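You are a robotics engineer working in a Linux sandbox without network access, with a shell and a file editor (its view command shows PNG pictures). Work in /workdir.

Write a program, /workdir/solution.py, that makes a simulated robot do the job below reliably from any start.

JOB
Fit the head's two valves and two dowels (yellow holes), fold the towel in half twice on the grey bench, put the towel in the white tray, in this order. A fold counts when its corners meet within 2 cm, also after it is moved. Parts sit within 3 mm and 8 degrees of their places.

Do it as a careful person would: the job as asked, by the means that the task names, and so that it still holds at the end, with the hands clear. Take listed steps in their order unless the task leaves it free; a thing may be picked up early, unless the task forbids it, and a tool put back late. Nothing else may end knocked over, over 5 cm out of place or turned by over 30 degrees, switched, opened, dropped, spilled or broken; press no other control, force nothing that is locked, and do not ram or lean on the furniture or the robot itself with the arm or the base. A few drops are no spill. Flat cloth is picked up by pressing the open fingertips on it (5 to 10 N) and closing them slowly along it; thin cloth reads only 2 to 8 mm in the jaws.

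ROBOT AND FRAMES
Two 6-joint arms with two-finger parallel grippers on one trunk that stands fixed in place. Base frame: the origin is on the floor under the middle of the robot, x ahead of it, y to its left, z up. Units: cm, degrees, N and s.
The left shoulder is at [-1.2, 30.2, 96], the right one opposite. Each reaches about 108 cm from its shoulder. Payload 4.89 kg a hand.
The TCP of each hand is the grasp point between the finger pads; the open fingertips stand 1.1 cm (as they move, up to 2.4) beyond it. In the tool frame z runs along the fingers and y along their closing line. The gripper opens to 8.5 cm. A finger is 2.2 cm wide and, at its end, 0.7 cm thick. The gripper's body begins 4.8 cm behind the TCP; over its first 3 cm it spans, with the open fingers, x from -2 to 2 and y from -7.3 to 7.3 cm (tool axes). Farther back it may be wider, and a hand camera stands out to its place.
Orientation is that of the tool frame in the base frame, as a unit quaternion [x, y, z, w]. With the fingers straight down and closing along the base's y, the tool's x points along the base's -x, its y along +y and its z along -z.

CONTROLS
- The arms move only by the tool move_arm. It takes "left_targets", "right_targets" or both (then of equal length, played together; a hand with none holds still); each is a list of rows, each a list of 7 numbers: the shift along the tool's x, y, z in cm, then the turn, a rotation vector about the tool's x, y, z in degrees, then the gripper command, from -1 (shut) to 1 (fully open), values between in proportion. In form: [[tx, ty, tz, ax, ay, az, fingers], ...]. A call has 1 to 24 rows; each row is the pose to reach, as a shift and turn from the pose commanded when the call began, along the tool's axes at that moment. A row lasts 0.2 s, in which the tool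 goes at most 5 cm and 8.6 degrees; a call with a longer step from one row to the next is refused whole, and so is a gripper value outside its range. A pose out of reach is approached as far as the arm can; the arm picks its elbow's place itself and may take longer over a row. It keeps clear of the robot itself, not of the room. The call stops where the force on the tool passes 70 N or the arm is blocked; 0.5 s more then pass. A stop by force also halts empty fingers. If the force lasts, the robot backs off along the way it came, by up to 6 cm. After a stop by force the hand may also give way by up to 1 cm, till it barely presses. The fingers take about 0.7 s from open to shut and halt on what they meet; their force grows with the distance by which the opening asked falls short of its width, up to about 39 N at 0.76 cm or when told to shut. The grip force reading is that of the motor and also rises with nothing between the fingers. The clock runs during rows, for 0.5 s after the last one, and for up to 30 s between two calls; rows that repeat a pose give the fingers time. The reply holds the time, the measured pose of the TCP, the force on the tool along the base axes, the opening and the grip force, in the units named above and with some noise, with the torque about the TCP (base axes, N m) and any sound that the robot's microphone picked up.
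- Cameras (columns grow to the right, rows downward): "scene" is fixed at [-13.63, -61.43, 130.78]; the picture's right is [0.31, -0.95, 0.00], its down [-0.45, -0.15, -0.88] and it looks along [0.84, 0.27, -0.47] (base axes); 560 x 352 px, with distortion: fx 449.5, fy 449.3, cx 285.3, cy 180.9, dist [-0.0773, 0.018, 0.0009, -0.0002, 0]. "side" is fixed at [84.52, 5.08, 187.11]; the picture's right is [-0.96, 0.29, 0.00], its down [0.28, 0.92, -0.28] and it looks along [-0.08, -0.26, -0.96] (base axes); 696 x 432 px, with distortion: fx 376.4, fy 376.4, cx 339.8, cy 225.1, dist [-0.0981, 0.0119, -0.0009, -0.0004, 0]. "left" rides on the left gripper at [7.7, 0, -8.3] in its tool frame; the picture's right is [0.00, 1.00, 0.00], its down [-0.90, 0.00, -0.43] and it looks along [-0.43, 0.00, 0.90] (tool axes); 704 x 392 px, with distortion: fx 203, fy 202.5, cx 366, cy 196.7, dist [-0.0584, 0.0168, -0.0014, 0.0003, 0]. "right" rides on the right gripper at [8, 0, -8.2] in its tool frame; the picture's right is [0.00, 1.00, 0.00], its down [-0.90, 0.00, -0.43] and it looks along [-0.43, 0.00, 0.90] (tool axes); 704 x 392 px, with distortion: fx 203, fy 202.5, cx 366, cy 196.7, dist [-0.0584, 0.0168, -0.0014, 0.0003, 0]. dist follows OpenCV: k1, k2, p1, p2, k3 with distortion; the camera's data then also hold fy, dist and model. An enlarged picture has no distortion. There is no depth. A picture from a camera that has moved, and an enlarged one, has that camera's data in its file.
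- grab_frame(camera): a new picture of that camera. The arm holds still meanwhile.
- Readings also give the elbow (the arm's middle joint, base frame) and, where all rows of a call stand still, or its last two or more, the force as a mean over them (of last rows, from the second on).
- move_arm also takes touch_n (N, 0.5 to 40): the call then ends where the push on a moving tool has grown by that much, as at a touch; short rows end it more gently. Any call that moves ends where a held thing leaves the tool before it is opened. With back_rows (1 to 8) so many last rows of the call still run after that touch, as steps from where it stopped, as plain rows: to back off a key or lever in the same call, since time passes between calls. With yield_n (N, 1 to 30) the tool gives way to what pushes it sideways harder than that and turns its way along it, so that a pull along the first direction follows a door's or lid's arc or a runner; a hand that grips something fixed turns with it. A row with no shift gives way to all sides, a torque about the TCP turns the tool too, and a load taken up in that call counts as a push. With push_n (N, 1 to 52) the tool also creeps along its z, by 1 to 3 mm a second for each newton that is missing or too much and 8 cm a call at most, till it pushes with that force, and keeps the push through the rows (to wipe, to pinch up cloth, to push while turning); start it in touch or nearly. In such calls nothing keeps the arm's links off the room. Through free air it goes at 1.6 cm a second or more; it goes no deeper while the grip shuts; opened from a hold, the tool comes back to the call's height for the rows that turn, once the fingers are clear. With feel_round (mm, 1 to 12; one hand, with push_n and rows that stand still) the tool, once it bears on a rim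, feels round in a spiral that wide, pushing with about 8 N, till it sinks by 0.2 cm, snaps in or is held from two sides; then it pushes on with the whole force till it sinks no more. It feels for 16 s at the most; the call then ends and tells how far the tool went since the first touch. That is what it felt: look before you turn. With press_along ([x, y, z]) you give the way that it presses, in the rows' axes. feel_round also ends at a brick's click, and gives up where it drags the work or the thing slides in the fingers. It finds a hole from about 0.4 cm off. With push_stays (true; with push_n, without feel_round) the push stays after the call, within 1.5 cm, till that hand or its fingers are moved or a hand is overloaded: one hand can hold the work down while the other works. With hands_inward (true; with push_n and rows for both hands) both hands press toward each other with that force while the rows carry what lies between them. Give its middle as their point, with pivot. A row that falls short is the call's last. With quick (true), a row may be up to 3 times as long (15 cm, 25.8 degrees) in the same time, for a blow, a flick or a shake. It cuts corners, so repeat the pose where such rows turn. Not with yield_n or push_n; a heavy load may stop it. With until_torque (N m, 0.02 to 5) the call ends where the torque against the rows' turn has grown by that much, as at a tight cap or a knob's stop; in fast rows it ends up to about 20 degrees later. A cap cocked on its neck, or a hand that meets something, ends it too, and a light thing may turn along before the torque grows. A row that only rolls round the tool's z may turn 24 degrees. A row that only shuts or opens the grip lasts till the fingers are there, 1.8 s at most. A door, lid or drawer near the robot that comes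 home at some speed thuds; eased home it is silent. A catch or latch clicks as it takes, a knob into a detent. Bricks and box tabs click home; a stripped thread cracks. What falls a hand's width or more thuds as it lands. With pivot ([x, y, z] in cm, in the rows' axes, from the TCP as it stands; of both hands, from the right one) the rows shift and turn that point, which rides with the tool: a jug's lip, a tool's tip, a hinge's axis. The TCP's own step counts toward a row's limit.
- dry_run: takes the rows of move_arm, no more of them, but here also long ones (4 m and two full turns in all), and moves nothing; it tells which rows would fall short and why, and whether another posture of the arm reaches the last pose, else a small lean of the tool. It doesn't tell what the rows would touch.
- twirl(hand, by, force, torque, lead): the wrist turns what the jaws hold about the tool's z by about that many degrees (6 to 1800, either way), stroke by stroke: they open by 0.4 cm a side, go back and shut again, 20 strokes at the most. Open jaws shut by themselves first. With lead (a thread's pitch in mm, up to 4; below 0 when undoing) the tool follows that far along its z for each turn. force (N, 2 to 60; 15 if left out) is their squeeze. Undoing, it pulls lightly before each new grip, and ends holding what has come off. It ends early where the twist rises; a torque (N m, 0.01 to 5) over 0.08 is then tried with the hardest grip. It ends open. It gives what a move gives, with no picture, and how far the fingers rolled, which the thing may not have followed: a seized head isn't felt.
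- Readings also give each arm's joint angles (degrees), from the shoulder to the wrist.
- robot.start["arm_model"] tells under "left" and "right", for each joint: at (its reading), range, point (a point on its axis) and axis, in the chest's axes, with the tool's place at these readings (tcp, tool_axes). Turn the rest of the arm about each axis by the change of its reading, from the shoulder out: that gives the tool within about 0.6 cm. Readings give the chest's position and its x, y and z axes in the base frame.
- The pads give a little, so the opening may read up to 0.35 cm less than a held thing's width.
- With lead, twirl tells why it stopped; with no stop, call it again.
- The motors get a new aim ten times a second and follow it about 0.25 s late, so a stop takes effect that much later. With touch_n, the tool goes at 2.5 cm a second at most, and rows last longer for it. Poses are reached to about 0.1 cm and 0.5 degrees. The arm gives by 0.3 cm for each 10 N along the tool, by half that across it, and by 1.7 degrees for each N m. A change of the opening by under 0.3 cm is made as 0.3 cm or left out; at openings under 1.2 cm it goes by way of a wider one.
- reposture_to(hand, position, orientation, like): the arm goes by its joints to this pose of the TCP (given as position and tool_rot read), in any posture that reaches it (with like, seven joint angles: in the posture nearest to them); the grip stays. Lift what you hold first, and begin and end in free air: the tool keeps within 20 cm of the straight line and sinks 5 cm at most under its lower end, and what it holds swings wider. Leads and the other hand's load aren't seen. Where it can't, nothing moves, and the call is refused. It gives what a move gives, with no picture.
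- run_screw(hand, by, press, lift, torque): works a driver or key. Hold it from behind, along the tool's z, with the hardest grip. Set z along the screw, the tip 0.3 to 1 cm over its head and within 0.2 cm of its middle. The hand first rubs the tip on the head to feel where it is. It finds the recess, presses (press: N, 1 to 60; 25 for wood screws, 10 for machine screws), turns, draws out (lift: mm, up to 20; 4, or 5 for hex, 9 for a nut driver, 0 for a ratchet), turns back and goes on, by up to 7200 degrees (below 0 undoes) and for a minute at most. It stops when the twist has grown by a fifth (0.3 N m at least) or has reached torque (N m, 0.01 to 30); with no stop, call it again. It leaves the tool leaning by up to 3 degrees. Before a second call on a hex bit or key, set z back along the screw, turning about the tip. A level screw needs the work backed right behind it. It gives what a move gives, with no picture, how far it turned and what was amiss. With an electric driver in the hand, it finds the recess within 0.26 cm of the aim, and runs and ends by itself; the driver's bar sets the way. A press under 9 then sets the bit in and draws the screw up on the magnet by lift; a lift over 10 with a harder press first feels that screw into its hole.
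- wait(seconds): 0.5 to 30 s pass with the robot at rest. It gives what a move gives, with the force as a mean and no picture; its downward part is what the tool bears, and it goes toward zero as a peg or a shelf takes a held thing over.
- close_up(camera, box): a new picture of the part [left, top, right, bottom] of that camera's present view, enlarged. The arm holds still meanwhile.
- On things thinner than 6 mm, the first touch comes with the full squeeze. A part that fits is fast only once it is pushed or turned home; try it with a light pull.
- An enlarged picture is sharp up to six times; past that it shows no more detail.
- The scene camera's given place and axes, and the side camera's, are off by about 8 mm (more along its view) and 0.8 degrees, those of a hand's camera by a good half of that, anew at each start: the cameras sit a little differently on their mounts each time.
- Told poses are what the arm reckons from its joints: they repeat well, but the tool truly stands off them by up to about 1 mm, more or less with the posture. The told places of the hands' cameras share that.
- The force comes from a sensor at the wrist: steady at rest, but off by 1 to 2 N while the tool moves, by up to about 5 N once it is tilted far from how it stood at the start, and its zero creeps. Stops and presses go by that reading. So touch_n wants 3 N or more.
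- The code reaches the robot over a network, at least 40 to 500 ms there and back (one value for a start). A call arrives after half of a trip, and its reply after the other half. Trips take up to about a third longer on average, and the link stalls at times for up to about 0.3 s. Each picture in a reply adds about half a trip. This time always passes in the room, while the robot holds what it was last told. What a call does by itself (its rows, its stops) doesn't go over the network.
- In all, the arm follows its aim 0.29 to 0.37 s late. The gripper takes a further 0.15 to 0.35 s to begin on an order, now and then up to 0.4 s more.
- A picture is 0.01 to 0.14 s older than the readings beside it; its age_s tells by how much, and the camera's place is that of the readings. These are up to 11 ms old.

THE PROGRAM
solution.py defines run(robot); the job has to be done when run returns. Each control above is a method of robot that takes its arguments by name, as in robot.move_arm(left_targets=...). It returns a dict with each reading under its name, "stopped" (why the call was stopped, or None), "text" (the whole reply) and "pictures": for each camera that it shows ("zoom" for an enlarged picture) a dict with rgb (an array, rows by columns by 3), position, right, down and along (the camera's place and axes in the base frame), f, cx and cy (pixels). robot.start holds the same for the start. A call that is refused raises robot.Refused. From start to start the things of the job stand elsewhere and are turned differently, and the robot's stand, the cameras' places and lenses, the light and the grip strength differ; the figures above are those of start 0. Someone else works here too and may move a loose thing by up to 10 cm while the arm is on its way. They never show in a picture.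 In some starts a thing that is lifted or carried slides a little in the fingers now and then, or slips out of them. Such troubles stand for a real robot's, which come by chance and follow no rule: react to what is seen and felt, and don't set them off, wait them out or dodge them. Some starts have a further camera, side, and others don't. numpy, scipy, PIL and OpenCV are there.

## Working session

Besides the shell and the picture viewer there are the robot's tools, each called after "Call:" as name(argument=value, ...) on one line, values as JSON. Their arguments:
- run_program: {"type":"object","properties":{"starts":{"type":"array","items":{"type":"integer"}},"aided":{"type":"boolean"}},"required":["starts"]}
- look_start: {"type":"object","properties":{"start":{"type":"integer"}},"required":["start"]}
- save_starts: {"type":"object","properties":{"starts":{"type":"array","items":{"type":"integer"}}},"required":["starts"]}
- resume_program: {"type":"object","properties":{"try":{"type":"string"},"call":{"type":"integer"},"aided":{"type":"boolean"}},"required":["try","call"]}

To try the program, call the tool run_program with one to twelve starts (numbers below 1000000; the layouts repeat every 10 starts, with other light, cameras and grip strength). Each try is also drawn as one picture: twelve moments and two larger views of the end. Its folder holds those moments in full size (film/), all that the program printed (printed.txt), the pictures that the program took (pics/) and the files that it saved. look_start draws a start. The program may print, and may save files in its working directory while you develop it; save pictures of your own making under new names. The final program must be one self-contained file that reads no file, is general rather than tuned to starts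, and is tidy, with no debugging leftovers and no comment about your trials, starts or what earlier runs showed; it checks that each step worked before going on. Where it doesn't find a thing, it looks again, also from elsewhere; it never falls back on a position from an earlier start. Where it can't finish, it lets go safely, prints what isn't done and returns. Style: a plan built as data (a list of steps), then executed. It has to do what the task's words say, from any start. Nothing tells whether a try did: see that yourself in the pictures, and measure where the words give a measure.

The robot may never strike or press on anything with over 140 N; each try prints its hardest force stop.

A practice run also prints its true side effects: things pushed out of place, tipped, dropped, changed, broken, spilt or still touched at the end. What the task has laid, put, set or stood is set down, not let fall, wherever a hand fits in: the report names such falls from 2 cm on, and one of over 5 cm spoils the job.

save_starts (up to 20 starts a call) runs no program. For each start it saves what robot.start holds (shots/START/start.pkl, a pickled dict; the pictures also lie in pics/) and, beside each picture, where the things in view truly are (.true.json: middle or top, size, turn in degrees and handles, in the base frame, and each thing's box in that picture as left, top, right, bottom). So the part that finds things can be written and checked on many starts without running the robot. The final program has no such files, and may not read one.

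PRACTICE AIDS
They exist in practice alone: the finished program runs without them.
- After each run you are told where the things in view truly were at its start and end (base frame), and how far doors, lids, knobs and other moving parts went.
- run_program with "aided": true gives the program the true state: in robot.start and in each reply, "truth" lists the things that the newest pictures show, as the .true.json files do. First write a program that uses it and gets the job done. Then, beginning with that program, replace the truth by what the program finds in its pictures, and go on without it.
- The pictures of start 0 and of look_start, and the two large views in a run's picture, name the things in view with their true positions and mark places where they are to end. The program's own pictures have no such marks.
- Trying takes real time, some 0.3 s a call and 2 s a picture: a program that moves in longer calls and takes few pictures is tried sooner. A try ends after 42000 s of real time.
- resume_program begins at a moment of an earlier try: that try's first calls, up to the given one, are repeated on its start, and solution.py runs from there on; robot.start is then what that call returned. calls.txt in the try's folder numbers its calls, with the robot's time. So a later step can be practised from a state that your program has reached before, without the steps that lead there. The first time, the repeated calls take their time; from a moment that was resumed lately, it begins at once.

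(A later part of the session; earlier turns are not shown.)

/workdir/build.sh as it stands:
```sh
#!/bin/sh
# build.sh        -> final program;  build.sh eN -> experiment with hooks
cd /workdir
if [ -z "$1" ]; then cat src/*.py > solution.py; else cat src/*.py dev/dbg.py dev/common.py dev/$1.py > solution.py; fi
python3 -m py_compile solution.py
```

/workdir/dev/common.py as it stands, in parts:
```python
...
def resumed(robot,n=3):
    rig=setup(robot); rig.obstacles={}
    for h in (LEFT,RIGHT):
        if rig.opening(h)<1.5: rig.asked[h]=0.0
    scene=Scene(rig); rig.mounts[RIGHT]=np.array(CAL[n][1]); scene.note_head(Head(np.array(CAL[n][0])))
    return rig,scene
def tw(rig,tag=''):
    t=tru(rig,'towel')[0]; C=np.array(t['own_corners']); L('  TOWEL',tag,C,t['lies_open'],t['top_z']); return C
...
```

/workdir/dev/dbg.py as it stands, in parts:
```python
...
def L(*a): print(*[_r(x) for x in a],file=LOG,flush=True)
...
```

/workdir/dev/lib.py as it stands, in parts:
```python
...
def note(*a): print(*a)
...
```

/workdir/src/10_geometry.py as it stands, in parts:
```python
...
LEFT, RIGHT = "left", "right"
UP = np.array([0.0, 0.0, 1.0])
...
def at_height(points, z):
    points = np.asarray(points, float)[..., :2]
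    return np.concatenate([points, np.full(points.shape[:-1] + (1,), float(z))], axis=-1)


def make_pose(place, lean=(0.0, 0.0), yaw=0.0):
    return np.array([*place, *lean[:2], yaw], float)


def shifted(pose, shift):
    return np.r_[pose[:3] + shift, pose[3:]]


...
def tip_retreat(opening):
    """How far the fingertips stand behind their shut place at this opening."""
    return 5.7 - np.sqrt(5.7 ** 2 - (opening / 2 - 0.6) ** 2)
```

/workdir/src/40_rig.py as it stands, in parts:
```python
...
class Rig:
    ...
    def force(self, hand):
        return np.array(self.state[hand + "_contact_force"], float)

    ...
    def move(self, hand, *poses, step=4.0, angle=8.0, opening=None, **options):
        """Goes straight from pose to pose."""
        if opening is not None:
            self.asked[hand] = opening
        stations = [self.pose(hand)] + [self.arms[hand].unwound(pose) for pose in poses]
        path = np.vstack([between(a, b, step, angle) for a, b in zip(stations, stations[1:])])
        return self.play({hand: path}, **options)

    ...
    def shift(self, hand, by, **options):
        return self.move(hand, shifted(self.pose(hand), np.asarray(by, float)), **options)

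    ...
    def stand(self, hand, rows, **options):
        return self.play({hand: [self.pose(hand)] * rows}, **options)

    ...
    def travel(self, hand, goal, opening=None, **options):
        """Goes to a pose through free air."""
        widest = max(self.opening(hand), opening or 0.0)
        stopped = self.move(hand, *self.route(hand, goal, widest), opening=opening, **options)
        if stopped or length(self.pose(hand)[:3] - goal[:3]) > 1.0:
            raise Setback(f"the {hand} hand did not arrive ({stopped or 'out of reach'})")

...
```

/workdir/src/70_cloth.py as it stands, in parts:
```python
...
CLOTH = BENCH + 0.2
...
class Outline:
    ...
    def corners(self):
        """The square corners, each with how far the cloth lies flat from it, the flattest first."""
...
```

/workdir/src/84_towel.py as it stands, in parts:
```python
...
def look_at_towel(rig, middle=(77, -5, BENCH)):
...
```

```bash
cd /workdir && cat src/20_arm.py src/30_view.py src/52_boxes.py src/56_scene.py
```

```text
# ---------------------------------------------------------------- arms and clearance

class Box:
    """An upright box that the arms keep clear of."""

    def __init__(self, middle, size, yaw=0.0):
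        self.middle, self.half = np.asarray(middle, float), np.asarray(size, float) / 2
        self.yaw, self.axes = yaw, turn([0.0, 0.0, yaw])

    @classmethod
    def spanning(cls, low, high):
        return cls(np.add(low, high) / 2, np.subtract(high, low))

    def corners(self, margin=0.0):
        signs = np.array(list(itertools.product((-1, 1), repeat=3)))
        return self.middle + (signs * (self.half + margin)) @ self.axes.T

    def edges(self, eye):
        """For each edge of the top, points on it and its direction."""
        corners = self.corners()[[1, 3, 7, 5]]
        return [(np.linspace(a, b, 22)[2:-2], unit(b - a)) for a, b in zip(corners, np.roll(corners, -1, axis=0))]

    def distance(self, points):
        beyond = np.abs((points - self.middle) @ self.axes) - self.half
        return np.linalg.norm(np.maximum(beyond, 0), axis=-1) + np.minimum(beyond.max(axis=-1), 0)


class Tray(Box):
    """A box that is open at the top."""

    WALL, FLOOR = 0.6, 0.4

    def distance(self, points):
        hollow = Box(self.middle + (50 + self.FLOOR) * UP, 2 * (self.half + [-self.WALL, -self.WALL, 50]), self.yaw)
        return np.maximum(super().distance(points), -hollow.distance(points))


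@functools.cache
def hand_spheres(opening):
    """Spheres (x, y, z, radius) that cover the hand, in tool axes from the shut fingertips."""
    end, gap = -tip_retreat(opening), opening / 2
    spheres = [(0, 0, z, 4.6) for z in (-14, -17, -20, -23)] + [(0, 0, -28, 5.8)]
    spheres += [(-4.2, 0, -11.8, 2.6), (-4.2, 0, -13.8, 2.6), (8.2, 0.7, -12.4, 2.8), (8.2, -0.7, -12.4, 2.8)]
    for side in (-1, 1):
        spheres += [(x, side * (gap + 0.35), end - 0.35, 0.4) for x in (-0.75, 0, 0.75)]
        spheres += [(x, side * (gap + 0.65), end - z, 0.7) for x in (-0.5, 0.5) for z in (1.4, 2.4, 3.4)]
        spheres += [(x * width, side * (gap + y), end - z, 0.7) for x in (-1, 0, 1)
                    for width, y, z in ((1.4, 0.75, 4.45), (0.7, 1.6, 4.7), (0.85, 2.5, 5.1))]
        joint = np.array([0, side * (gap + 2.1), end - 6.5, 1.75])
        knuckle = np.array([0, side * (5.4 + 0.1 * opening), -9.3 - 0.2 * opening, 1.9])
        spheres += [*np.linspace(joint, knuckle, 4), (0, side * 1.5, -9.5, 2.7)]
    return np.array(spheres, float)


class Arm:
    """Kinematics of one arm in its elbow-up, wrist-down posture."""

    def __init__(self, model, chest):
        points, axes = np.array(model["point"]), np.array(model["axis"])
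        self.base = points[0] + chest
        self.offset = (points[5] - points[0]) @ axes[1]
        self.forearm_offset = (points[4] - points[0]) @ axes[1]
        self.upper = length(cross(points[3] - points[1], axes[1]))
        self.fore = length(points[4] - points[3])
        self.wrist = abs((points[6] - points[5]) @ axes[5])
        self.hand = abs((np.array(model["tcp"]) - points[5]) @ axes[6]) + TIP
        self.load = np.zeros((0, 4))

    def solve(self, pose):
        """Spheres that cover the arm's links, the roll of the last joint and the arm's bearing."""
        axes = axes_of(pose)
        centre = pose[:3] - self.hand * axes[:, 2] - self.base
        radius = length(centre[:2])
        if radius < 25:
            return None
        aim = bearing(centre) - np.degrees(np.arcsin(self.offset / radius))
        out, side = heading(aim), heading(aim + 90)
        link = cross(side, axes[:, 2])
        if length(link) < 0.35:
            return None
        link = unit(link)
        wrist = centre + self.wrist * link - self.offset * side
        span = length(wrist)
        if not 25 < span < self.upper + self.fore - 1.0:
            return None
        along = (self.upper ** 2 - self.fore ** 2 + span ** 2) / (2 * span)
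        elbow = along * wrist / span + np.sqrt(self.upper ** 2 - along ** 2) * cross(wrist / span, side)
        if link @ out > 0.5:
            return None
        inward = np.sign(self.offset) * side
        spheres = [(*(p + self.forearm_offset * side), 5.0) for p in np.linspace(elbow, wrist, 8)]
        spheres += [(*(wrist - 0.5 * inward), 5.1), (*(wrist + 7 * inward), 5.0), (*elbow, 8.0)]
        spheres += [(*(centre + k * link), 5.3) for k in (5.0, self.wrist + 1.5)]
        spheres = np.array(spheres) + [*self.base, 0.0]
        roll = np.degrees(np.arctan2(link @ axes[:, 1], link @ axes[:, 0]))
        return spheres, roll, aim

    def unwound(self, pose):
        """The same pose, with the yaw that lies within the last joint's range."""
        solved = self.solve(pose)
        if solved is None:
            return pose
        near = solved[1] + solved[2]
        return np.r_[pose[:5], near + wrap(pose[5] - near)]

    def spheres(self, pose, opening):
        """Spheres that cover the hand, its load and the arm, or None where the pose is out of reach."""
        solved = self.solve(pose)
        if solved is None or abs(solved[1]) > 168 or abs(pose[5] - solved[1] - solved[2]) > 120:
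            return None
        hand = np.vstack([hand_spheres(round(opening, 1)), self.load])
        hand[:, :3] = pose[:3] + hand[:, :3] @ axes_of(pose).T
        return np.vstack([hand, solved[0]])

    def clearance(self, pose, opening, obstacles):
        """The least room to spare, of which parts far from the fingertips need more."""
        spheres = self.spheres(pose, opening)
        if spheres is None:
            return -100.0
        radii = spheres[:, 3] + np.minimum(0.025 * np.linalg.norm(spheres[:, :3] - pose[:3], axis=1), 0.6)
        return min(float((thing.distance(spheres[:, :3]) - radii).min()) for thing in obstacles)


class Spheres:
    """An obstacle that is made up of spheres."""

    def __init__(self, spheres):
        self.spheres = np.asarray(spheres, float)

    def distance(self, points):
        apart = np.linalg.norm(points[..., None, :] - self.spheres[:, :3], axis=-1)
        return (apart - self.spheres[:, 3]).min(axis=-1)


# ---------------------------------------------------------------- pictures

class View:
    """A picture with its camera; mount is the camera's shift and turn from its told place."""

    def __init__(self, picture, mount=np.zeros(6), hidden=()):
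        self.picture, self.hidden = picture, hidden
        self.rgb = np.asarray(picture["rgb"])
        left, _, right = np.linalg.svd(np.array([picture[k] for k in ("right", "down", "along")]).T)
        self.place = np.asarray(picture["position"]) + left @ right @ mount[:3]
        self.axes = left @ right @ turn(mount[3:])
        self.focal = np.array([picture["f"], picture.get("fy") or picture["f"]])
        self.centre = np.array([picture["cx"], picture["cy"]])
        self.dist = np.zeros(5) if picture.get("dist") is None else np.asarray(picture["dist"], float)

    def project(self, points):
        local = (np.asarray(points, float) - self.place) @ self.axes
        depth = np.maximum(local[..., 2], 1e-3)
        x, y = np.clip(local[..., 0] / depth, -9, 9), np.clip(local[..., 1] / depth, -9, 9)
        k1, k2, p1, p2, k3 = self.dist
        r2 = x * x + y * y
        radial = 1 + r2 * (k1 + r2 * (k2 + r2 * k3))
        bent = [x * radial + 2 * p1 * x * y + p2 * (r2 + 2 * x * x),
                y * radial + p1 * (r2 + 2 * y * y) + 2 * p2 * x * y]
        return np.stack(bent, axis=-1) * self.focal + self.centre

    def rays(self, pixels):
        plain = (np.asarray(pixels, float).reshape(-1, 1, 2) - self.centre) / self.focal
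        plain = cv2.undistortPoints(plain, np.eye(3), self.dist)[:, 0]
        return at_height(plain, 1.0) @ self.axes.T

    def on_level(self, pixels, z):
        rays = self.rays(pixels)
        return self.place + rays * ((z - self.place[2]) / rays[:, 2:])

    def sample(self, image, points):
        """The image's values where the points show; zero outside of it."""
        pixels = self.project(points).astype(np.float32)
        grid = pixels.reshape(-1, pixels.shape[-2], 2)
        values = cv2.remap(image, grid[..., 0], grid[..., 1], cv2.INTER_LINEAR)
        return values.reshape(pixels.shape[:-1] + image.shape[2:])

    def smooth(self, sigma):
        return cv2.GaussianBlur(self.rgb.astype(np.float32), (0, 0), sigma)

    def open_part(self):
        """An image that is 1 where the robot is not in the way."""
        mask = np.ones(self.rgb.shape[:2], np.float32)
        for corners in self.hidden:
            if ((corners - self.place) @ self.axes[:, 2]).min() > 0.3:
                pixels = np.clip(self.project(corners), -5000, 5000).astype(np.int32)
                cv2.fillConvexPoly(mask, cv2.convexHull(pixels), 0.0)
        return mask


class Chart:
    """A level grid of places, rows along x and columns along y, with scale cells per cm."""

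    def __init__(self, low, high, scale):
        self.low, self.scale = np.asarray(low[:2], float), scale
        xs, ys = (np.arange(low[k], high[k], 1 / scale) for k in (0, 1))
        self.places = np.stack(np.meshgrid(xs, ys, indexing="ij"), axis=-1)

    def draw(self, view, image, z):
        return view.sample(image, at_height(self.places, z))

    def place(self, cells):
        """The places of cells that are given as (column, row)."""
        return self.low + np.asarray(cells, float)[..., ::-1] / self.scale

    def cell(self, places):
        return ((np.asarray(places, float)[..., :2] - self.low) * self.scale)[..., ::-1]


# ---------------------------------------------------------------- finding the block and the tray

BENCH_LOW, BENCH_HIGH = np.array([57.4, -74.5]), np.array([109.6, 16.8])
BLOCK_SIZE, TRAY_SIZE = (14.0, 5.0, 3.6), (28.0, 21.5, 2.8)


def warmth(view):
    """How much redder than the picture's greys each pixel is: wood is warm, the towel is cold."""
    image = view.smooth(0.7) + 3
    ratio = np.log(image[..., 0] / image[..., 2])
    greys = ratio[(np.abs(ratio) < 0.3) & (image[..., 1] > 25)]
    return ratio - np.float32(np.percentile(greys, 30) if len(greys) else 0)


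def woodness(view):
    return np.clip((warmth(view) - 0.42) / 0.12, -1, 1) * view.open_part()


def blueness(view):
    return np.clip((-warmth(view) - 0.3) / 0.1, -1, 1) * view.open_part()


def whiteness(view):
    shade, free = np.log(view.smooth(0.7).min(axis=2) + 3), view.open_part()
    chart = Chart(BENCH_LOW, BENCH_HIGH, 1)
    on_bench = chart.draw(view, shade, BENCH)[chart.draw(view, free * (np.abs(warmth(view)) < 0.4), BENCH) > 0.99]
    if len(on_bench) < 50:
        return 0 * free
    return np.clip((shade - np.float32(np.percentile(on_bench, 45)) - 0.25) / 0.1, -1, 1) * free


def find_box(views, likeness, size):
    """The box of this size on the bench whose outline best encloses what looks like it, or None."""
    marks = [likeness(view) for view in views]
    chart = Chart(BENCH_LOW - 3, BENCH_HIGH - [0, 10], 3)
    drawn = np.array([chart.draw(view, mark, BENCH + size[2]) for view, mark in zip(views, marks)])
    agreed = (drawn.sum(axis=0) > 0.3 * np.abs(drawn).sum(axis=0) + 0.1).astype(np.uint8)
    lines = outlines(cv2.morphologyEx(agreed, cv2.MORPH_OPEN, np.ones((7, 7), np.uint8)))
    if not lines or cv2.contourArea(lines[0]) < 0.3 * size[0] * size[1] * chart.scale ** 2:
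        return None
    middle, _, yaw = cv2.minAreaRect(chart.place(lines[0]).astype(np.float32))
    sums = [np.cumsum(np.pad(mark, 1), axis=1) for mark in marks]

    def box(values):
        return Box((*values[:2], BENCH + size[2] / 2), size, values[2])

    def enclosed(values):
        total = 0.0
        for view, running in zip(views, sums):
            hull = cv2.convexHull(view.project(box(values).corners()).astype(np.float32))[:, 0] + [0.5, 1]
            line = np.vstack([np.linspace(a, b, 40) for a, b in zip(hull, np.roll(hull, -1, axis=0))])
            along = ndimage.map_coordinates(running, ((line[1:] + line[:-1]) / 2).T[::-1], order=1, mode="nearest")
            total += along @ np.diff(line[:, 1])
        return total

    fits = [climb(enclosed, (*middle, yaw + quarter), (0.6, 0.6, 3.0)) for quarter in (0, 90)]
    return box(max(fits, key=lambda fit: fit[1])[0])


def find_tray(views):
    tray = find_box(views, whiteness, TRAY_SIZE)
    for blur in (0.4, 0.15) if tray else ():
        tray, _ = Edges(views, tray.middle, blur, None).fit(
            lambda values: Tray((*values[:2], BENCH + TRAY_SIZE[2] / 2), TRAY_SIZE, values[2]),
            (*tray.middle[:2], tray.yaw), (2 * blur, 2 * blur, 4 * blur))
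    return tray


def find_heap(views):
    """A box round all that is blue."""
    chart = Chart(BENCH_LOW, BENCH_HIGH, 2)
    votes = sum(chart.draw(view, blueness(view), BENCH + 1) for view in views)
    lines = outlines(votes > 0.5)
    if not lines:
        raise Setback("the towel is not to be seen")
    middle, size, yaw = cv2.minAreaRect(chart.place(lines[0]).astype(np.float32))
    return Box((*middle, BENCH + 2.0), (*size, 4.0), yaw)


# ---------------------------------------------------------------- the scene

ROOM = {"bench": Box.spanning((*BENCH_LOW, 0), (*BENCH_HIGH, BENCH)),
        "side wall": Box.spanning((-50, -100, 0), (130, -75, 250)),
        "back wall": Box.spanning((110, -100, 0), (130, 100, 250)),
        "shelf": Box.spanning((69.7, 20, 0), (115, 120, 200))}
REST = {LEFT: make_pose((42, 20, 100)), RIGHT: make_pose((50, -50, 105))}
LOOKOUTS = np.array([(58, -52, 104, 15, 0, 0), (66, -64, 100, 0, -18, 90), (88, -64, 100, 12, -18, 90),
                     (88, -38, 104, 12, 0, 0), (74, -22, 106, 10, 5, 0), (74, -52, 104, 0, -10, 0)], float)
RING_VIEWS = ((28, (25, 0), 0, (0, -0.2)), (20, (25, 0), 0, (0.6, -0.3)), (20, (25, 0), 0, (-0.6, -0.3)),
              (20, (5, 15), 70, (0, -0.2)), (20, (5, -15), -70, (0, -0.2)), (19, (-8, 0), 0, (0, -0.45)))
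PEGS = [(along, across, 3.8) for along in (-4.8, 4.8) for across in (-1.7, 1.7)]


class Scene:
    """What has been seen of the things on the bench."""

    def __init__(self, rig):
        self.rig, self.head, self.views = rig, None, []
        self.loose, self.fitted, self.in_fingers = [], {}, None
        rig.obstacles.update(ROOM)

    def held(self):
        """The part in the right hand, where it is now."""
        return self.in_fingers and self.in_fingers[0].carried(self.in_fingers[1], self.rig.pose(RIGHT))

    def note_held(self, part):
        pose = self.rig.pose(RIGHT)
        self.in_fingers = part and (part, pose)
        spheres = part.spheres() if part else np.zeros((0, 4))
        self.rig.arms[RIGHT].load = np.c_[(spheres[:, :3] - pose[:3]) @ axes_of(pose), spheres[:, 3]]

    def overview(self, pose):
        self.rig.travel(RIGHT, pose, opening=0.0)
        lens = self.rig.lens(RIGHT, pose)
        box = [*(lens.centre - [1.0, 0.9] * lens.focal), *(lens.centre + [1.0, 0.22] * lens.focal)]
        reply = self.rig.call("close_up", camera=RIGHT, box=[max(int(v), 0) for v in box])
        return self.rig.view(RIGHT, reply["pictures"]["zoom"])

    def note_head(self, head):
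        self.head = head
        self.rig.obstacles.update(head.boxes())
        for bore, kind in self.fitted.items():
            self.rig.obstacles[bore] = Spheres(self.seated(kind, bore).spheres())

    def seated(self, kind, bore):
        return Part(kind, self.head.mouth(bore) + (kind.length - kind.sunk) * UP, -UP)

    def calibrate(self):
        """Finds the head, and from several views of its rings how the right camera sits on its hand."""
        rig = self.rig
        pair = next(filter(None, (ring_pair(yellow_rings(self.overview(pose)), 1.0) for pose in LOOKOUTS)), None)
        if pair is None:
            raise Setback("the head's yellow holes are not to be seen")
        holes = np.array([centre for centre, _ in pair])
        middle, views = holes.mean(axis=0), []
        rig.obstacles["head"] = Box(middle - 5 * UP, (26, 26, 10))
        for distance, lean, yaw, off_axis in RING_VIEWS:
            pose = rig.facing(RIGHT, middle, distance, lean, yaw, off_axis)
            if rig.clearance(RIGHT, pose, 0.0) > 1.0:
                rig.travel(RIGHT, pose)
                views.append(rig.zoom(RIGHT, middle, 6.2))
        holes, rig.mounts[RIGHT] = fit_rings(views, holes)
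        self.note_head(Head.seen_in([View(view.picture, rig.mounts[RIGHT]) for view in views], holes))

    def follow_head(self):
        """Checks that the head is where it was, and looks for it if it is not."""
        rig = self.rig
        head = self.head.followed(rig.zoom(RIGHT, self.head.middle, 6.2))
        for pose in [rig.facing(RIGHT, self.head.middle, 30, (0, 0), 0, (0, -0.4)), *LOOKOUTS]:
            if head:
                break
            pair = ring_pair(yellow_rings(self.overview(pose)), 0.5)
            if pair:
                holes = at_height([centre for centre, _ in pair], self.head.middle[2])
                view = rig.inspect(RIGHT, circle(holes.mean(axis=0), 5.0, 4), 24, -UP)
                head = Head.seen_in([view], holes).followed(view)
        if not head:
            raise Setback("the head is not to be seen")
        self.note_head(head)

    def survey(self):
        """Looks over the bench from several sides and notes what is in the arms' way."""
        obstacles = self.rig.obstacles
        if self.head is None:
            self.calibrate()
        self.views = [self.overview(pose) for pose in LOOKOUTS]
        self.follow_head()
        views = self.views_past("head", "pipe")
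        block, tray = find_box(views, woodness, BLOCK_SIZE), find_tray(views)
        if block is None or tray is None:
            raise Setback("the block or the tray is not to be seen")
        obstacles.update(block=block, tray=tray, towel=find_heap(views))
        edges = Edges(views, block.middle, 0.06)
        fits = [edges.fit_standing(Part(DOWEL, block.middle + block.axes @ peg, -UP), 0.15) for peg in PEGS]
        self.loose = [part for part, score in sorted(fits, key=lambda fit: -fit[1]) if score > 0.27]

    def views_past(self, *names):
        """The views of the last survey with these things blotted out."""
        hidden = [self.rig.obstacles[name].corners(0.1) for name in names]
        return [View(view.picture, self.rig.mounts[RIGHT], view.hidden + hidden) for view in self.views]

    def lying(self, kind):
        """The parts of about this kind that the last survey shows on the bench, best first."""
        found = find_lying(self.views_past("head", "pipe", "towel", "block", "tray"), kind, BENCH)
        for part, score in found[:4]:
            note("guess", part, score)
        return [part for part, score in found[:4] if score > 0.25]

    def strayed(self, kind):
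        """The parts of about this kind that the last survey shows on top of other things."""
        for name, level in (("tray", BENCH + Tray.FLOOR), ("head", DECK), ("block", BENCH + BLOCK_SIZE[2])):
            for part, score in find_lying(self.views, kind, level, self.rig.obstacles[name])[:2]:
                if score > 0.3:
                    yield part

    def avoid_all_but(self, part):
        self.loose = [other for other in self.loose if length(other.middle - part.middle) > 1.5]
        self.rig.obstacles["loose"] = Spheres(np.vstack([np.zeros((1, 4)), *(other.spheres() for other in self.loose)]))
```

```bash
cd /workdir && cat dev/dbg.py dev/common.py dev/e24.py dev/e26.py dev/e20.py dev/ed.py dev/show.py dev/lib.py; cat /tmp/h2.py
```

```text
# ---- development hooks
import pickle, time
ARM_MODEL={'left': {'at': [31.33, 24.16, 0.0, 69.09, 93.24, 90.09, 31.34], 'range': [[-170.0, 170.0], [-95.0, 112.0], [0.0, 0.0], [2.0, 164.0], [-66.0, 273.0], [-170.0, 170.0], [-175.0, 175.0]], 'point': [[6.0, 42.0, 0.0], [-1.18, 30.21, 0.0], [-1.18, 30.21, 0.0], [20.5, 32.36, 38.78], [53.93, 12.01, 36.55], [47.32, 1.16, 36.55], [55.87, -4.03, 26.55]], 'axis': [[0.0, 0.0, -1.0], [0.52, 0.8542, 0.0], [0.0, 0.0, 0.0], [0.52, 0.8542, 0.0], [-0.52, -0.8542, 0.0], [0.8542, -0.52, -0.0003], [-0.0006, -0.0015, 1.0]], 'slides': [False, False, False, False, False, False, False], 'tcp': [55.88, -4.01, 12.34], 'tool_axes': [[-1.0, -0.0001, -0.0006], [-0.0001, 1.0, 0.0015], [0.0006, 0.0015, -1.0]]}, 'right': {'at': [-38.17, -15.92, 0.0, 119.69, 103.8, 89.96, -38.13], 'range': [[-170.0, 170.0], [-95.0, 112.0], [0.0, 0.0], [2.0, 164.0], [-66.0, 273.0], [-170.0, 170.0], [-175.0, 175.0]], 'point': [[6.0, -42.0, 0.0], [14.53, -31.15, 0.0], [14.53, -31.15, 0.0], [-2.73, -34.25, 40.87], [27.2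, -57.78, 31.54], [35.05, -47.79, 31.54], [42.92, -53.97, 21.55]], 'axis': [[0.0, 0.0, 1.0], [0.618, 0.7862, 0.0], [0.0, 0.0, 0.0], [0.618, 0.7862, 0.0], [-0.618, -0.7862, 0.0], [-0.7862, 0.618, -0.0006], [0.0009, 0.0001, -1.0]], 'slides': [False, False, False, False, False, False, False], 'tcp': [42.93, -53.97, 7.34], 'tool_axes': [[-1.0, 0.0007, -0.0009], [0.0007, 1.0, 0.0001], [0.0009, 0.0001, -1.0]]}}
def P(*a): print(*[np.round(x,2).tolist() if isinstance(x,(np.ndarray,float,np.floating)) else x for x in a],flush=True)
def tru(rig,name):
    return [t for t in (rig.truth or []) if t['name']==name]
_call=Rig.call
def _c(self,control,**k):
    r=_call(self,control,**k)
    if r.get('truth'): self.truth=r['truth']
    self.ncall=getattr(self,'ncall',0)+1
    known=('stopped','text','truth','pictures','time_s','chest position','chest axes')
    extra={a:b for a,b in r.items() if a not in known and not a.startswith(('left_','right_')) and 'joints allow' not in a and not a.startswith('stopped')}
    if control=='move_arm' and (extra or (r['stopped'] and 'as much as was asked' not in r['stopped'])): L('   [%d]'%self.ncall,str(r['stopped'])[:110],str(extra)[:200])
    return r
Rig.call=_c; Rig.truth=None
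_view=Rig.view
def _v(self,camera,picture):
    v=_view(self,camera,picture)
    p={a:b for a,b in picture.items() if a!='rgb'}
    pickle.dump(dict(picture=p,mount=self.mounts.get(camera,np.zeros(6)),hidden=v.hidden,truth=self.truth,camera=camera,poses={h:self.pose(h) for h in self.arms},openings={h:self.opening(h) for h in self.arms}),open('v%03d.pkl'%self.ncall,'wb'))
    return v
Rig.view=_v
RIGS=[]
_init=Rig.__init__
def _i(self,robot):
    _init(self,robot); RIGS.append(self); self.truth=robot.start.get('truth')
Rig.__init__=_i
LOG=open('log.txt','w')
def _r(x):
    if isinstance(x,(np.ndarray,float,np.floating)): return np.round(x,2).tolist()
    if isinstance(x,dict): return {k:_r(v) for k,v in x.items()}
    if isinstance(x,(list,tuple)): return [_r(v) for v in x]
    return x
def L(*a): print(*[_r(x) for x in a],file=LOG,flush=True)
def note(tag,part=None,*a):
    rig=RIGS[-1]; extra=[]
    if isinstance(part,Part):
        extra=[part.kind.name]
        ts=[t for t in rig.truth or [] if 'lapped' in t['name'] or 'dowel' in t['name']]
        if ts:
            t=min(ts,key=lambda t:length(part.middle-t['centre'])); extra+=['<',t['name'][:5],part.middle-t['centre'],'tilt',t['tilt'],round(angle_between(part.axis,-UP)),'>']
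        else: extra+=[part.middle]
    elif part is not None: extra=[part]
    L(getattr(rig,'ncall',0),'%.0fs'%rig.state['time_s'],tag,*extra,*a)
def setup(robot):
    if 'arm_model' not in robot.start: robot.start['arm_model']=ARM_MODEL
    for h in (LEFT,RIGHT):
        if h not in robot.start['pictures']:
            robot.start['pictures'][h]=robot.grab_frame(camera=h)['pictures'][h]
    rig=Rig(robot); rig.truth=robot.start.get('truth')
    rig.obstacles=dict(bench=Box.spanning((57.4,-74.5,0),(109.6,16.8,73)),wall=Box.spanning((-50,-100,0),(130,-75,250)),back=Box.spanning((110,-100,0),(130,100,250)),shelf=Box.spanning((69.7,20,0),(115,120,200)))
    if rig.truth:
        for t in tru(rig,'scraped cylinder head'): rig.obstacles['head']=Box(t['centre'],t['size'],t['yaw'])
    return rig
def towel(rig):
    t=tru(rig,'towel')[0]; P('towel',t['own_corners'],t['lies_open'],t['top_z']); return np.array(t['own_corners'])
def st(rig,h,tag=''):
    s=rig.state; P(tag,rig.ncall,s['time_s'],rig.pose(h),'F',s[h+'_contact_force'],'o',s[h+'_opening'],s[h+'_grasp_force'])

CAL={0: ([[64.062, -35.73, 83.03], [72.681, -38.622, 83.03]], [-0.143, 0.962, -0.144, -0.114, -0.356, -0.351]), 1: ([[74.197, -46.166, 83.03], [65.973, -42.316, 83.03]], [-0.022, 0.096, 0.791, -0.256, -0.267, -0.042]), 2: ([[70.937, -39.364, 83.03], [66.62, -47.353, 83.03]], [-0.303, 0.71, 0.055, -0.205, -0.049, -0.112]), 3: ([[68.963, -42.487, 83.03], [74.094, -34.994, 83.03]], [0.09, -0.14, 0.493, 0.308, -0.506, -0.135]), 4: ([[73.585, -36.205, 83.03], [65.752, -31.612, 83.03]], [0.16, 0.105, 0.301, 0.064, -0.177, 0.379]), 5: ([[70.53, -51.306, 83.03], [77.957, -46.083, 83.03]], [0.345, 0.2, -0.629, 0.633, 0.497, 0.209]), 6: ([[72.07, -47.807, 83.03], [68.8, -39.336, 83.03]], [0.378, 0.096, 0.672, -0.199, -0.027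, 0.675]), 7: ([[74.956, -37.355, 83.03], [65.883, -37.639, 83.03]], [-0.321, -0.287, 0.39, 0.106, -0.907, -0.317]), 8: ([[66.763, -39.344, 83.03], [74.051, -44.759, 83.03]], [-0.245, 0.313, -0.518, -0.243, -0.011, -0.103]), 9: ([[73.898, -42.679, 83.03], [64.926, -44.059, 83.03]], [0.099, 0.178, -0.251, 0.074, -0.067, 0.145])}
def resumed(robot,n=3):
    rig=setup(robot); rig.obstacles={}
    for h in (LEFT,RIGHT):
        if rig.opening(h)<1.5: rig.asked[h]=0.0
    scene=Scene(rig); rig.mounts[RIGHT]=np.array(CAL[n][1]); scene.note_head(Head(np.array(CAL[n][0])))
    return rig,scene
def tw(rig,tag=''):
    t=tru(rig,'towel')[0]; C=np.array(t['own_corners']); L('  TOWEL',tag,C,t['lies_open'],t['top_z']); return C
def peek(rig,tag,at,r=14,cams=('scene',)):
    for c in cams:
        if c in (LEFT,RIGHT): rig.look(c); continue
        if c not in PEEK: PEEK[c]=rig.look(c)
        p=PEEK[c].project(np.array(at,float)); k=r*PEEK[c].focal[0]/length(at-PEEK[c].place)
        rig.view(c,rig.call('close_up',camera=c,box=[max(0,int(v)) for v in (*(p-[k*1.4,k]),*(p+[k*1.4,k]))])['pictures']['zoom'])
    return tw(rig,tag)
PEEK={}
def run(robot):
    rig=Rig(robot); scene=Scene(rig)
    rig.travel(LEFT,REST[LEFT]); scene.calibrate()
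    spread(rig,look_at_towel(rig)); note('spread')
    o=look_at_towel(rig); tw(rig); note('corners',None,[(c.tip[:2].round(1).tolist(),round(c.inward),float(c.reach)) for c in o.corners()])
def run(robot):
    rig,scene=resumed(robot,0); g=Grasp(rig,{h:rig.pose(h) for h in (RIGHT,LEFT)},-90); L(g.station)
    def see(t):
        rig.zoom(LEFT,np.array([61,8,78.]),6); rig.zoom(RIGHT,np.array([89,8,78.]),6); peek(rig,t,(75,8,80),9)
    see('hang'); rig.call('wait',seconds=4); see('waited')
    P0={h:rig.pose(h) for h in (LEFT,RIGHT)}
    L(rig.play({h:[shifted(p,d*heading(-90)) for d in (8,0,8,0,8,0,0)] for h,p in P0.items()},quick=True))
    rig.call('wait',seconds=2); see('shaken')
def run(robot):
    rig=Rig(robot); scene=Scene(rig)
    rig.travel(LEFT,REST[LEFT])
    for step in (fit_valve,fit_valve,fit_dowel,fit_dowel):
        for k in range(3):
            try:
                note('STEP '+step.__name__); step(scene); break
            except (Setback,robot.Refused) as e:
                note('SETBACK',str(e)); back_off(scene)
        else: return
    rig.look(RIGHT)
    for b,k in scene.fitted.items(): note('END',scene.seated(k,b))
def sub(f,a,b):
    f='/workdir/'+f; s=open(f).read(); assert a in s,(f,a); open(f,'w').write(s.replace(a,b,1))
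def swap(f,start,end,b):
    f='/workdir/'+f; s=open(f).read(); i=s.index(start); j=s.index(end,i+1) if end else len(s); open(f,'w').write(s[:i]+b+s[j:])
import sys; sys.path.insert(0,'/workdir/dev')
from lib import *
# show.py cols scale run:n,n,n run:n ...   (n=all for all)
ims=[];labs=[]
if os.path.exists('/tmp/m.png'): os.remove('/tmp/m.png')
for a in sys.argv[3:]:
    run,ns=a.split(':')
    vs=views(run)
    for n in (vs if ns=='all' else [vs[int(k)] if int(k)<0 else int(k) for k in ns.split(',')]):
        im=bgr(load(run,n))
        if os.environ.get('G'): im=(255*(im/255.)**float(os.environ['G'])).astype(np.uint8)
        ims.append(im); labs.append(f'{run}:{n}')
mont(ims,'/tmp/m.png',int(sys.argv[1]),float(sys.argv[2]),labs)
import glob,pickle,sys,os
for f in sorted(glob.glob('/workdir/src/*.py')): exec(compile(open(f).read(),f,'exec'))
def note(*a): print(*a)
from mont import mont
np.set_printoptions(precision=2,suppress=True,linewidth=160)
class Fake:
    def __init__(s,n): s.start=pickle.load(open(f'/workdir/shots/{n}/start.pkl','rb'))
def load(run,n,mount=None):
    run=glob.glob(f'/workdir/runs/{run}*')[0] if not os.path.isdir(str(run)) else run
    d=pickle.load(open(f'{run}/v{n:03d}.pkl','rb'))
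    vs=sorted(glob.glob(f'{run}/v[0-9]*.pkl'),key=lambda f:int(f.split('/v')[-1][:-4])); ps=sorted([f for f in glob.glob(f'{run}/pics/*.png')],key=lambda f:int(os.path.basename(f).split('_')[0]))
    f=ps[len(ps)-len(vs)+vs.index(f'{run}/v{n:03d}.pkl')]
    d['picture']['rgb']=cv2.imread(f)[:,:,::-1].copy()
    v=View(d['picture'],d['mount'] if mount is None else mount,d['hidden']); v.d=d
    return v
def bgr(v): return np.ascontiguousarray(v.rgb[:,:,::-1])
def views(run):
    run=glob.glob(f'/workdir/runs/{run}*')[0]
    return sorted(int(f.split('/v')[-1][:-4]) for f in glob.glob(f'{run}/v[0-9]*.pkl'))
import sys; sys.path.insert(0,'/workdir/dev')
from lib import *
import lib
cal=pickle.load(open('/workdir/dev/cal028.pkl','rb'))
rig=Rig(Fake(3)); rig.obstacles.update(ROOM); rig.obstacles.update(Head(cal[4][0]).boxes())
print([ (k,rig.obstacles[k].corners()[::2,:2].round().tolist()) for k in ('head','pipe')])
for w,Lt in ((24.7,39.5),(15,29.3)):
  for y in (-10,-6,-2,1):
    for toe in (0,12):
        poses={h:rig.arms[h].unwound(make_pose((57,y+s*w/2,73.3),55*heading(-s*toe),-s*toe-90*s)) for h,s in ((RIGHT,-1),(LEFT,1))}
        S=[rig.arms[h].spheres(p,4) for h,p in poses.items()]
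        print(w,y,toe,[round(rig.clearance(h,p,4,[LEFT,RIGHT,'bench']),1) for h,p in poses.items()],None if any(s is None for s in S) else (Spheres(S[0]).distance(S[1][:,:3])-S[1][:,3]).min().round(1),end=' | ')
    g=Grasp(rig,poses,0); St=lambda x,h:np.array([x,y,73+h,0,w])
    path=g.plan([St(62,12),St(62,Lt+1),St(53,Lt),St(53,Lt-7),St(58+Lt/2,Lt-14),St(62+Lt/2,Lt/3),St(58+Lt/4,Lt/3),St(61,2)])
    print(path and [[round(length(p[h][3:5])) for p in path[::4]] for h in poses])
```

View /workdir/start0/pics/000_scene.png

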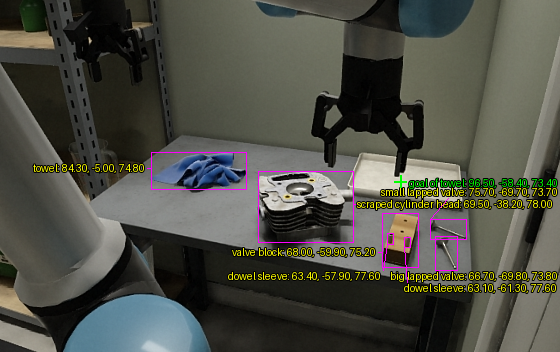

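```bash
cd /workdir && ls runs | tail -12 && cut -c1-150 runs/030_start0/calls.txt | sed -n 18,45p && cat runs/030_start0/log.txt | cut -c1-300
```

```text
028_start5
028_start6
028_start7
028_start8
028_start9
029_start3
030_start0
030_start6
031_start0
032_start6
033_start0
034_start0
18 24.2 s close_up
19 26.6 s move_arm
20 26.7 s close_up
21 30.4 s move_arm
22 30.4 s close_up
23 33.8 s move_arm
24 36.9 s move_arm
25 39.7 s move_arm
26 41.8 s move_arm
27 54.0 s move_arm
28 58.2 s move_arm
29 62.0 s move_arm
30 65.6 s move_arm
31 68.8 s move_arm
32 71.9 s move_arm
33 75.2 s move_arm
34 76.7 s move_arm
35 78.6 s move_arm
36 81.3 s move_arm
37 83.3 s move_arm
38 83.4 s close_up
39 87.1 s move_arm
40 87.1 s close_up
41 89.6 s move_arm
42 89.6 s close_up
15 20s calibrated 12 [64.06, -35.77, 72.67, -38.65, -0.16, 0.95, -0.1, -0.09, -0.35, -0.37] [0.08, 0.28]
22 30s spots [[[79.81, 5.63, 73.2], 171.42], [[94.42, -6.77, 73.2], -61.29]] {'right': [94.42, -6.77, 73.2, 17.09, -10.39, 148.71], 'left': [79.81, 5.63, 73.2, 29.66, -4.47, -8.58]}
26 42s pressed ['right', 73.49, [-1.4, 0.6, 8.2]] ['left', 73.75, [-2.2, 1.2, 5.3]]
27 54s pinched ['right', 73.42, [1.1, 0.3, 7.8], 0.25] ['left', 73.65, [-2.2, 1.2, 7.2], 0.31]
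29 62s go None 0.25 0.19
30 66s stretch stopped in row 15 (left hand): the force on the tool changed by as much as was asked; the commanded pose now lies on the row's line, as far along as the tool got
30 66s span 19.16 24.19 [0.6, -0.1, -0.8] [-1.1, -0.2, 1.4]
35 79s spread
  TOWEL  [[64.4, 6.4, 73.9], [82.3, 6.9, 73.1], [89.8, -10.7, 73.2], [60.8, -8.6, 73.1]] 0.45 77.3
42 90s corners [[[62.0, -18.9], 50, 25.25], [[64.5, 6.5], -51, 14.0], [[85.4, -18.0], 122, 10.75], [[82.2, 7.2], -119, 5.5]]
```

```bash
cd /workdir && cat > dev/e27.py <<'E'
def run(robot):
    rig,scene=resumed(robot,3)
    o=look_at_towel(rig); C=tw(rig); cs=o.corners(); L([(c.tip[:2],c.reach) for c in cs])
    mid=o.middle; op=8.5
    pose=make_pose(at_height(mid,CLOTH+1.5-tip_retreat(op)),(0,0),45)
    rig.travel(RIGHT,shifted(pose,4*UP),opening=op); rig.move(RIGHT,pose)
    rig.stand(RIGHT,7,push_n=8); note('pressed',None,rig.pose(RIGHT),rig.force(RIGHT))
    p=rig.pose(RIGHT); g=make_pose((75,-5,p[2]),(0,0),p[5]+90)
    note('spin',None,rig.move(RIGHT,g,step=0.7,angle=5,push_n=8),rig.pose(RIGHT),rig.force(RIGHT))
    rig.shift(RIGHT,5*UP)
    o=look_at_towel(rig); C=tw(rig); cs=o.corners(); L([(c.tip[:2],c.reach) for c in cs])
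E
./build.sh e27
```

```text
(no output)
```

Call:
resume_program(try="008_start3", call=33, aided=true)

```text
start 3: the program ran to its end; ended at 101 s after 21 calls; force stops 0; side effects: none; picture: runs/035_start3/film.png
truly, at the start (base frame, cm): scraped cylinder head middle [72.7, -37.9, 78.0], turned -70.0 degrees; big lapped valve middle [72.6, -72.2, 73.8], turned -55.0 degrees; small lapped valve middle [71.4, -58.5, 73.7], turned 133.0 degrees; dowel sleeve middle [61.5, -53.4, 77.6], turned -90.0 degrees; dowel sleeve middle [61.5, -56.8, 77.6], turned -90.0 degrees; towel middle [77.8, -14.3, 74.7], its own corners [[75.9, -19.8, 73.1], [87.4, -20.1, 76.1], [87.9, -2.1, 73.5], [63.0, -10.3, 73.1]], 34% lying open; grey bench top [83.5, -28.8, 73.0], turned -90.0 degrees; white tray top [95.7, -53.8, 73.4], turned -90.0 degrees; valve block middle [66.3, -55.1, 75.2], turned -90.0 degrees
truly, at the end (base frame, cm): scraped cylinder head middle [72.7, -37.9, 78.0], turned -70.0 degrees; big lapped valve middle [72.6, -72.2, 73.8], turned -55.0 degrees; small lapped valve middle [71.4, -58.5, 73.7], turned 133.0 degrees; dowel sleeve middle [61.5, -53.4, 77.6], turned -90.0 degrees; dowel sleeve middle [61.5, -56.8, 77.6], turned -90.0 degrees; towel middle [75.1, -4.9, 73.3], its own corners [[62.2, 6.3, 73.1], [91.1, 2.5, 73.1], [89.7, 2.8, 73.3], [61.3, 6.4, 73.3]], 49% lying open; grey bench top [83.5, -28.8, 73.0], turned -90.0 degrees; white tray top [95.7, -53.8, 73.4], turned -90.0 degrees; duct tape middle [88.4, 35.6, 112.1], turned -91.0 degrees
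```

```bash
cd /workdir && cat runs/035*/log.txt | cut -c1-260; python3 dev/show.py 3 0.6 035:all
```

```text
  TOWEL  [[85.3, 6.6, 73.1], [82.6, -22.6, 73.1], [82.8, -21.2, 73.3], [85.3, 7.5, 73.3]] 0.49 74.9
[[[84.66, 7.75], 25.0], [[65.34, 9.04], 23.25], [[63.78, -21.13], 21.75], [[82.72, -22.48], 2.0]]
10 85s pressed [74.37, -6.56, 71.92, 0.27, 0.24, 44.92] [0.1, 0.0, 9.7]
11 90s spin None [75.03, -5.04, 71.9, 0.23, -0.34, 134.46] [-0.3, -1.3, 9.1]
  TOWEL  [[62.2, 6.3, 73.1], [91.1, 2.5, 73.1], [89.7, 2.8, 73.3], [61.3, 6.4, 73.3]] 0.49 74.9
[[[61.61, 6.02], 23.5], [[59.26, -13.53], 22.75], [[89.15, -16.29], 22.0], [[90.98, 2.55], 21.25]]
```

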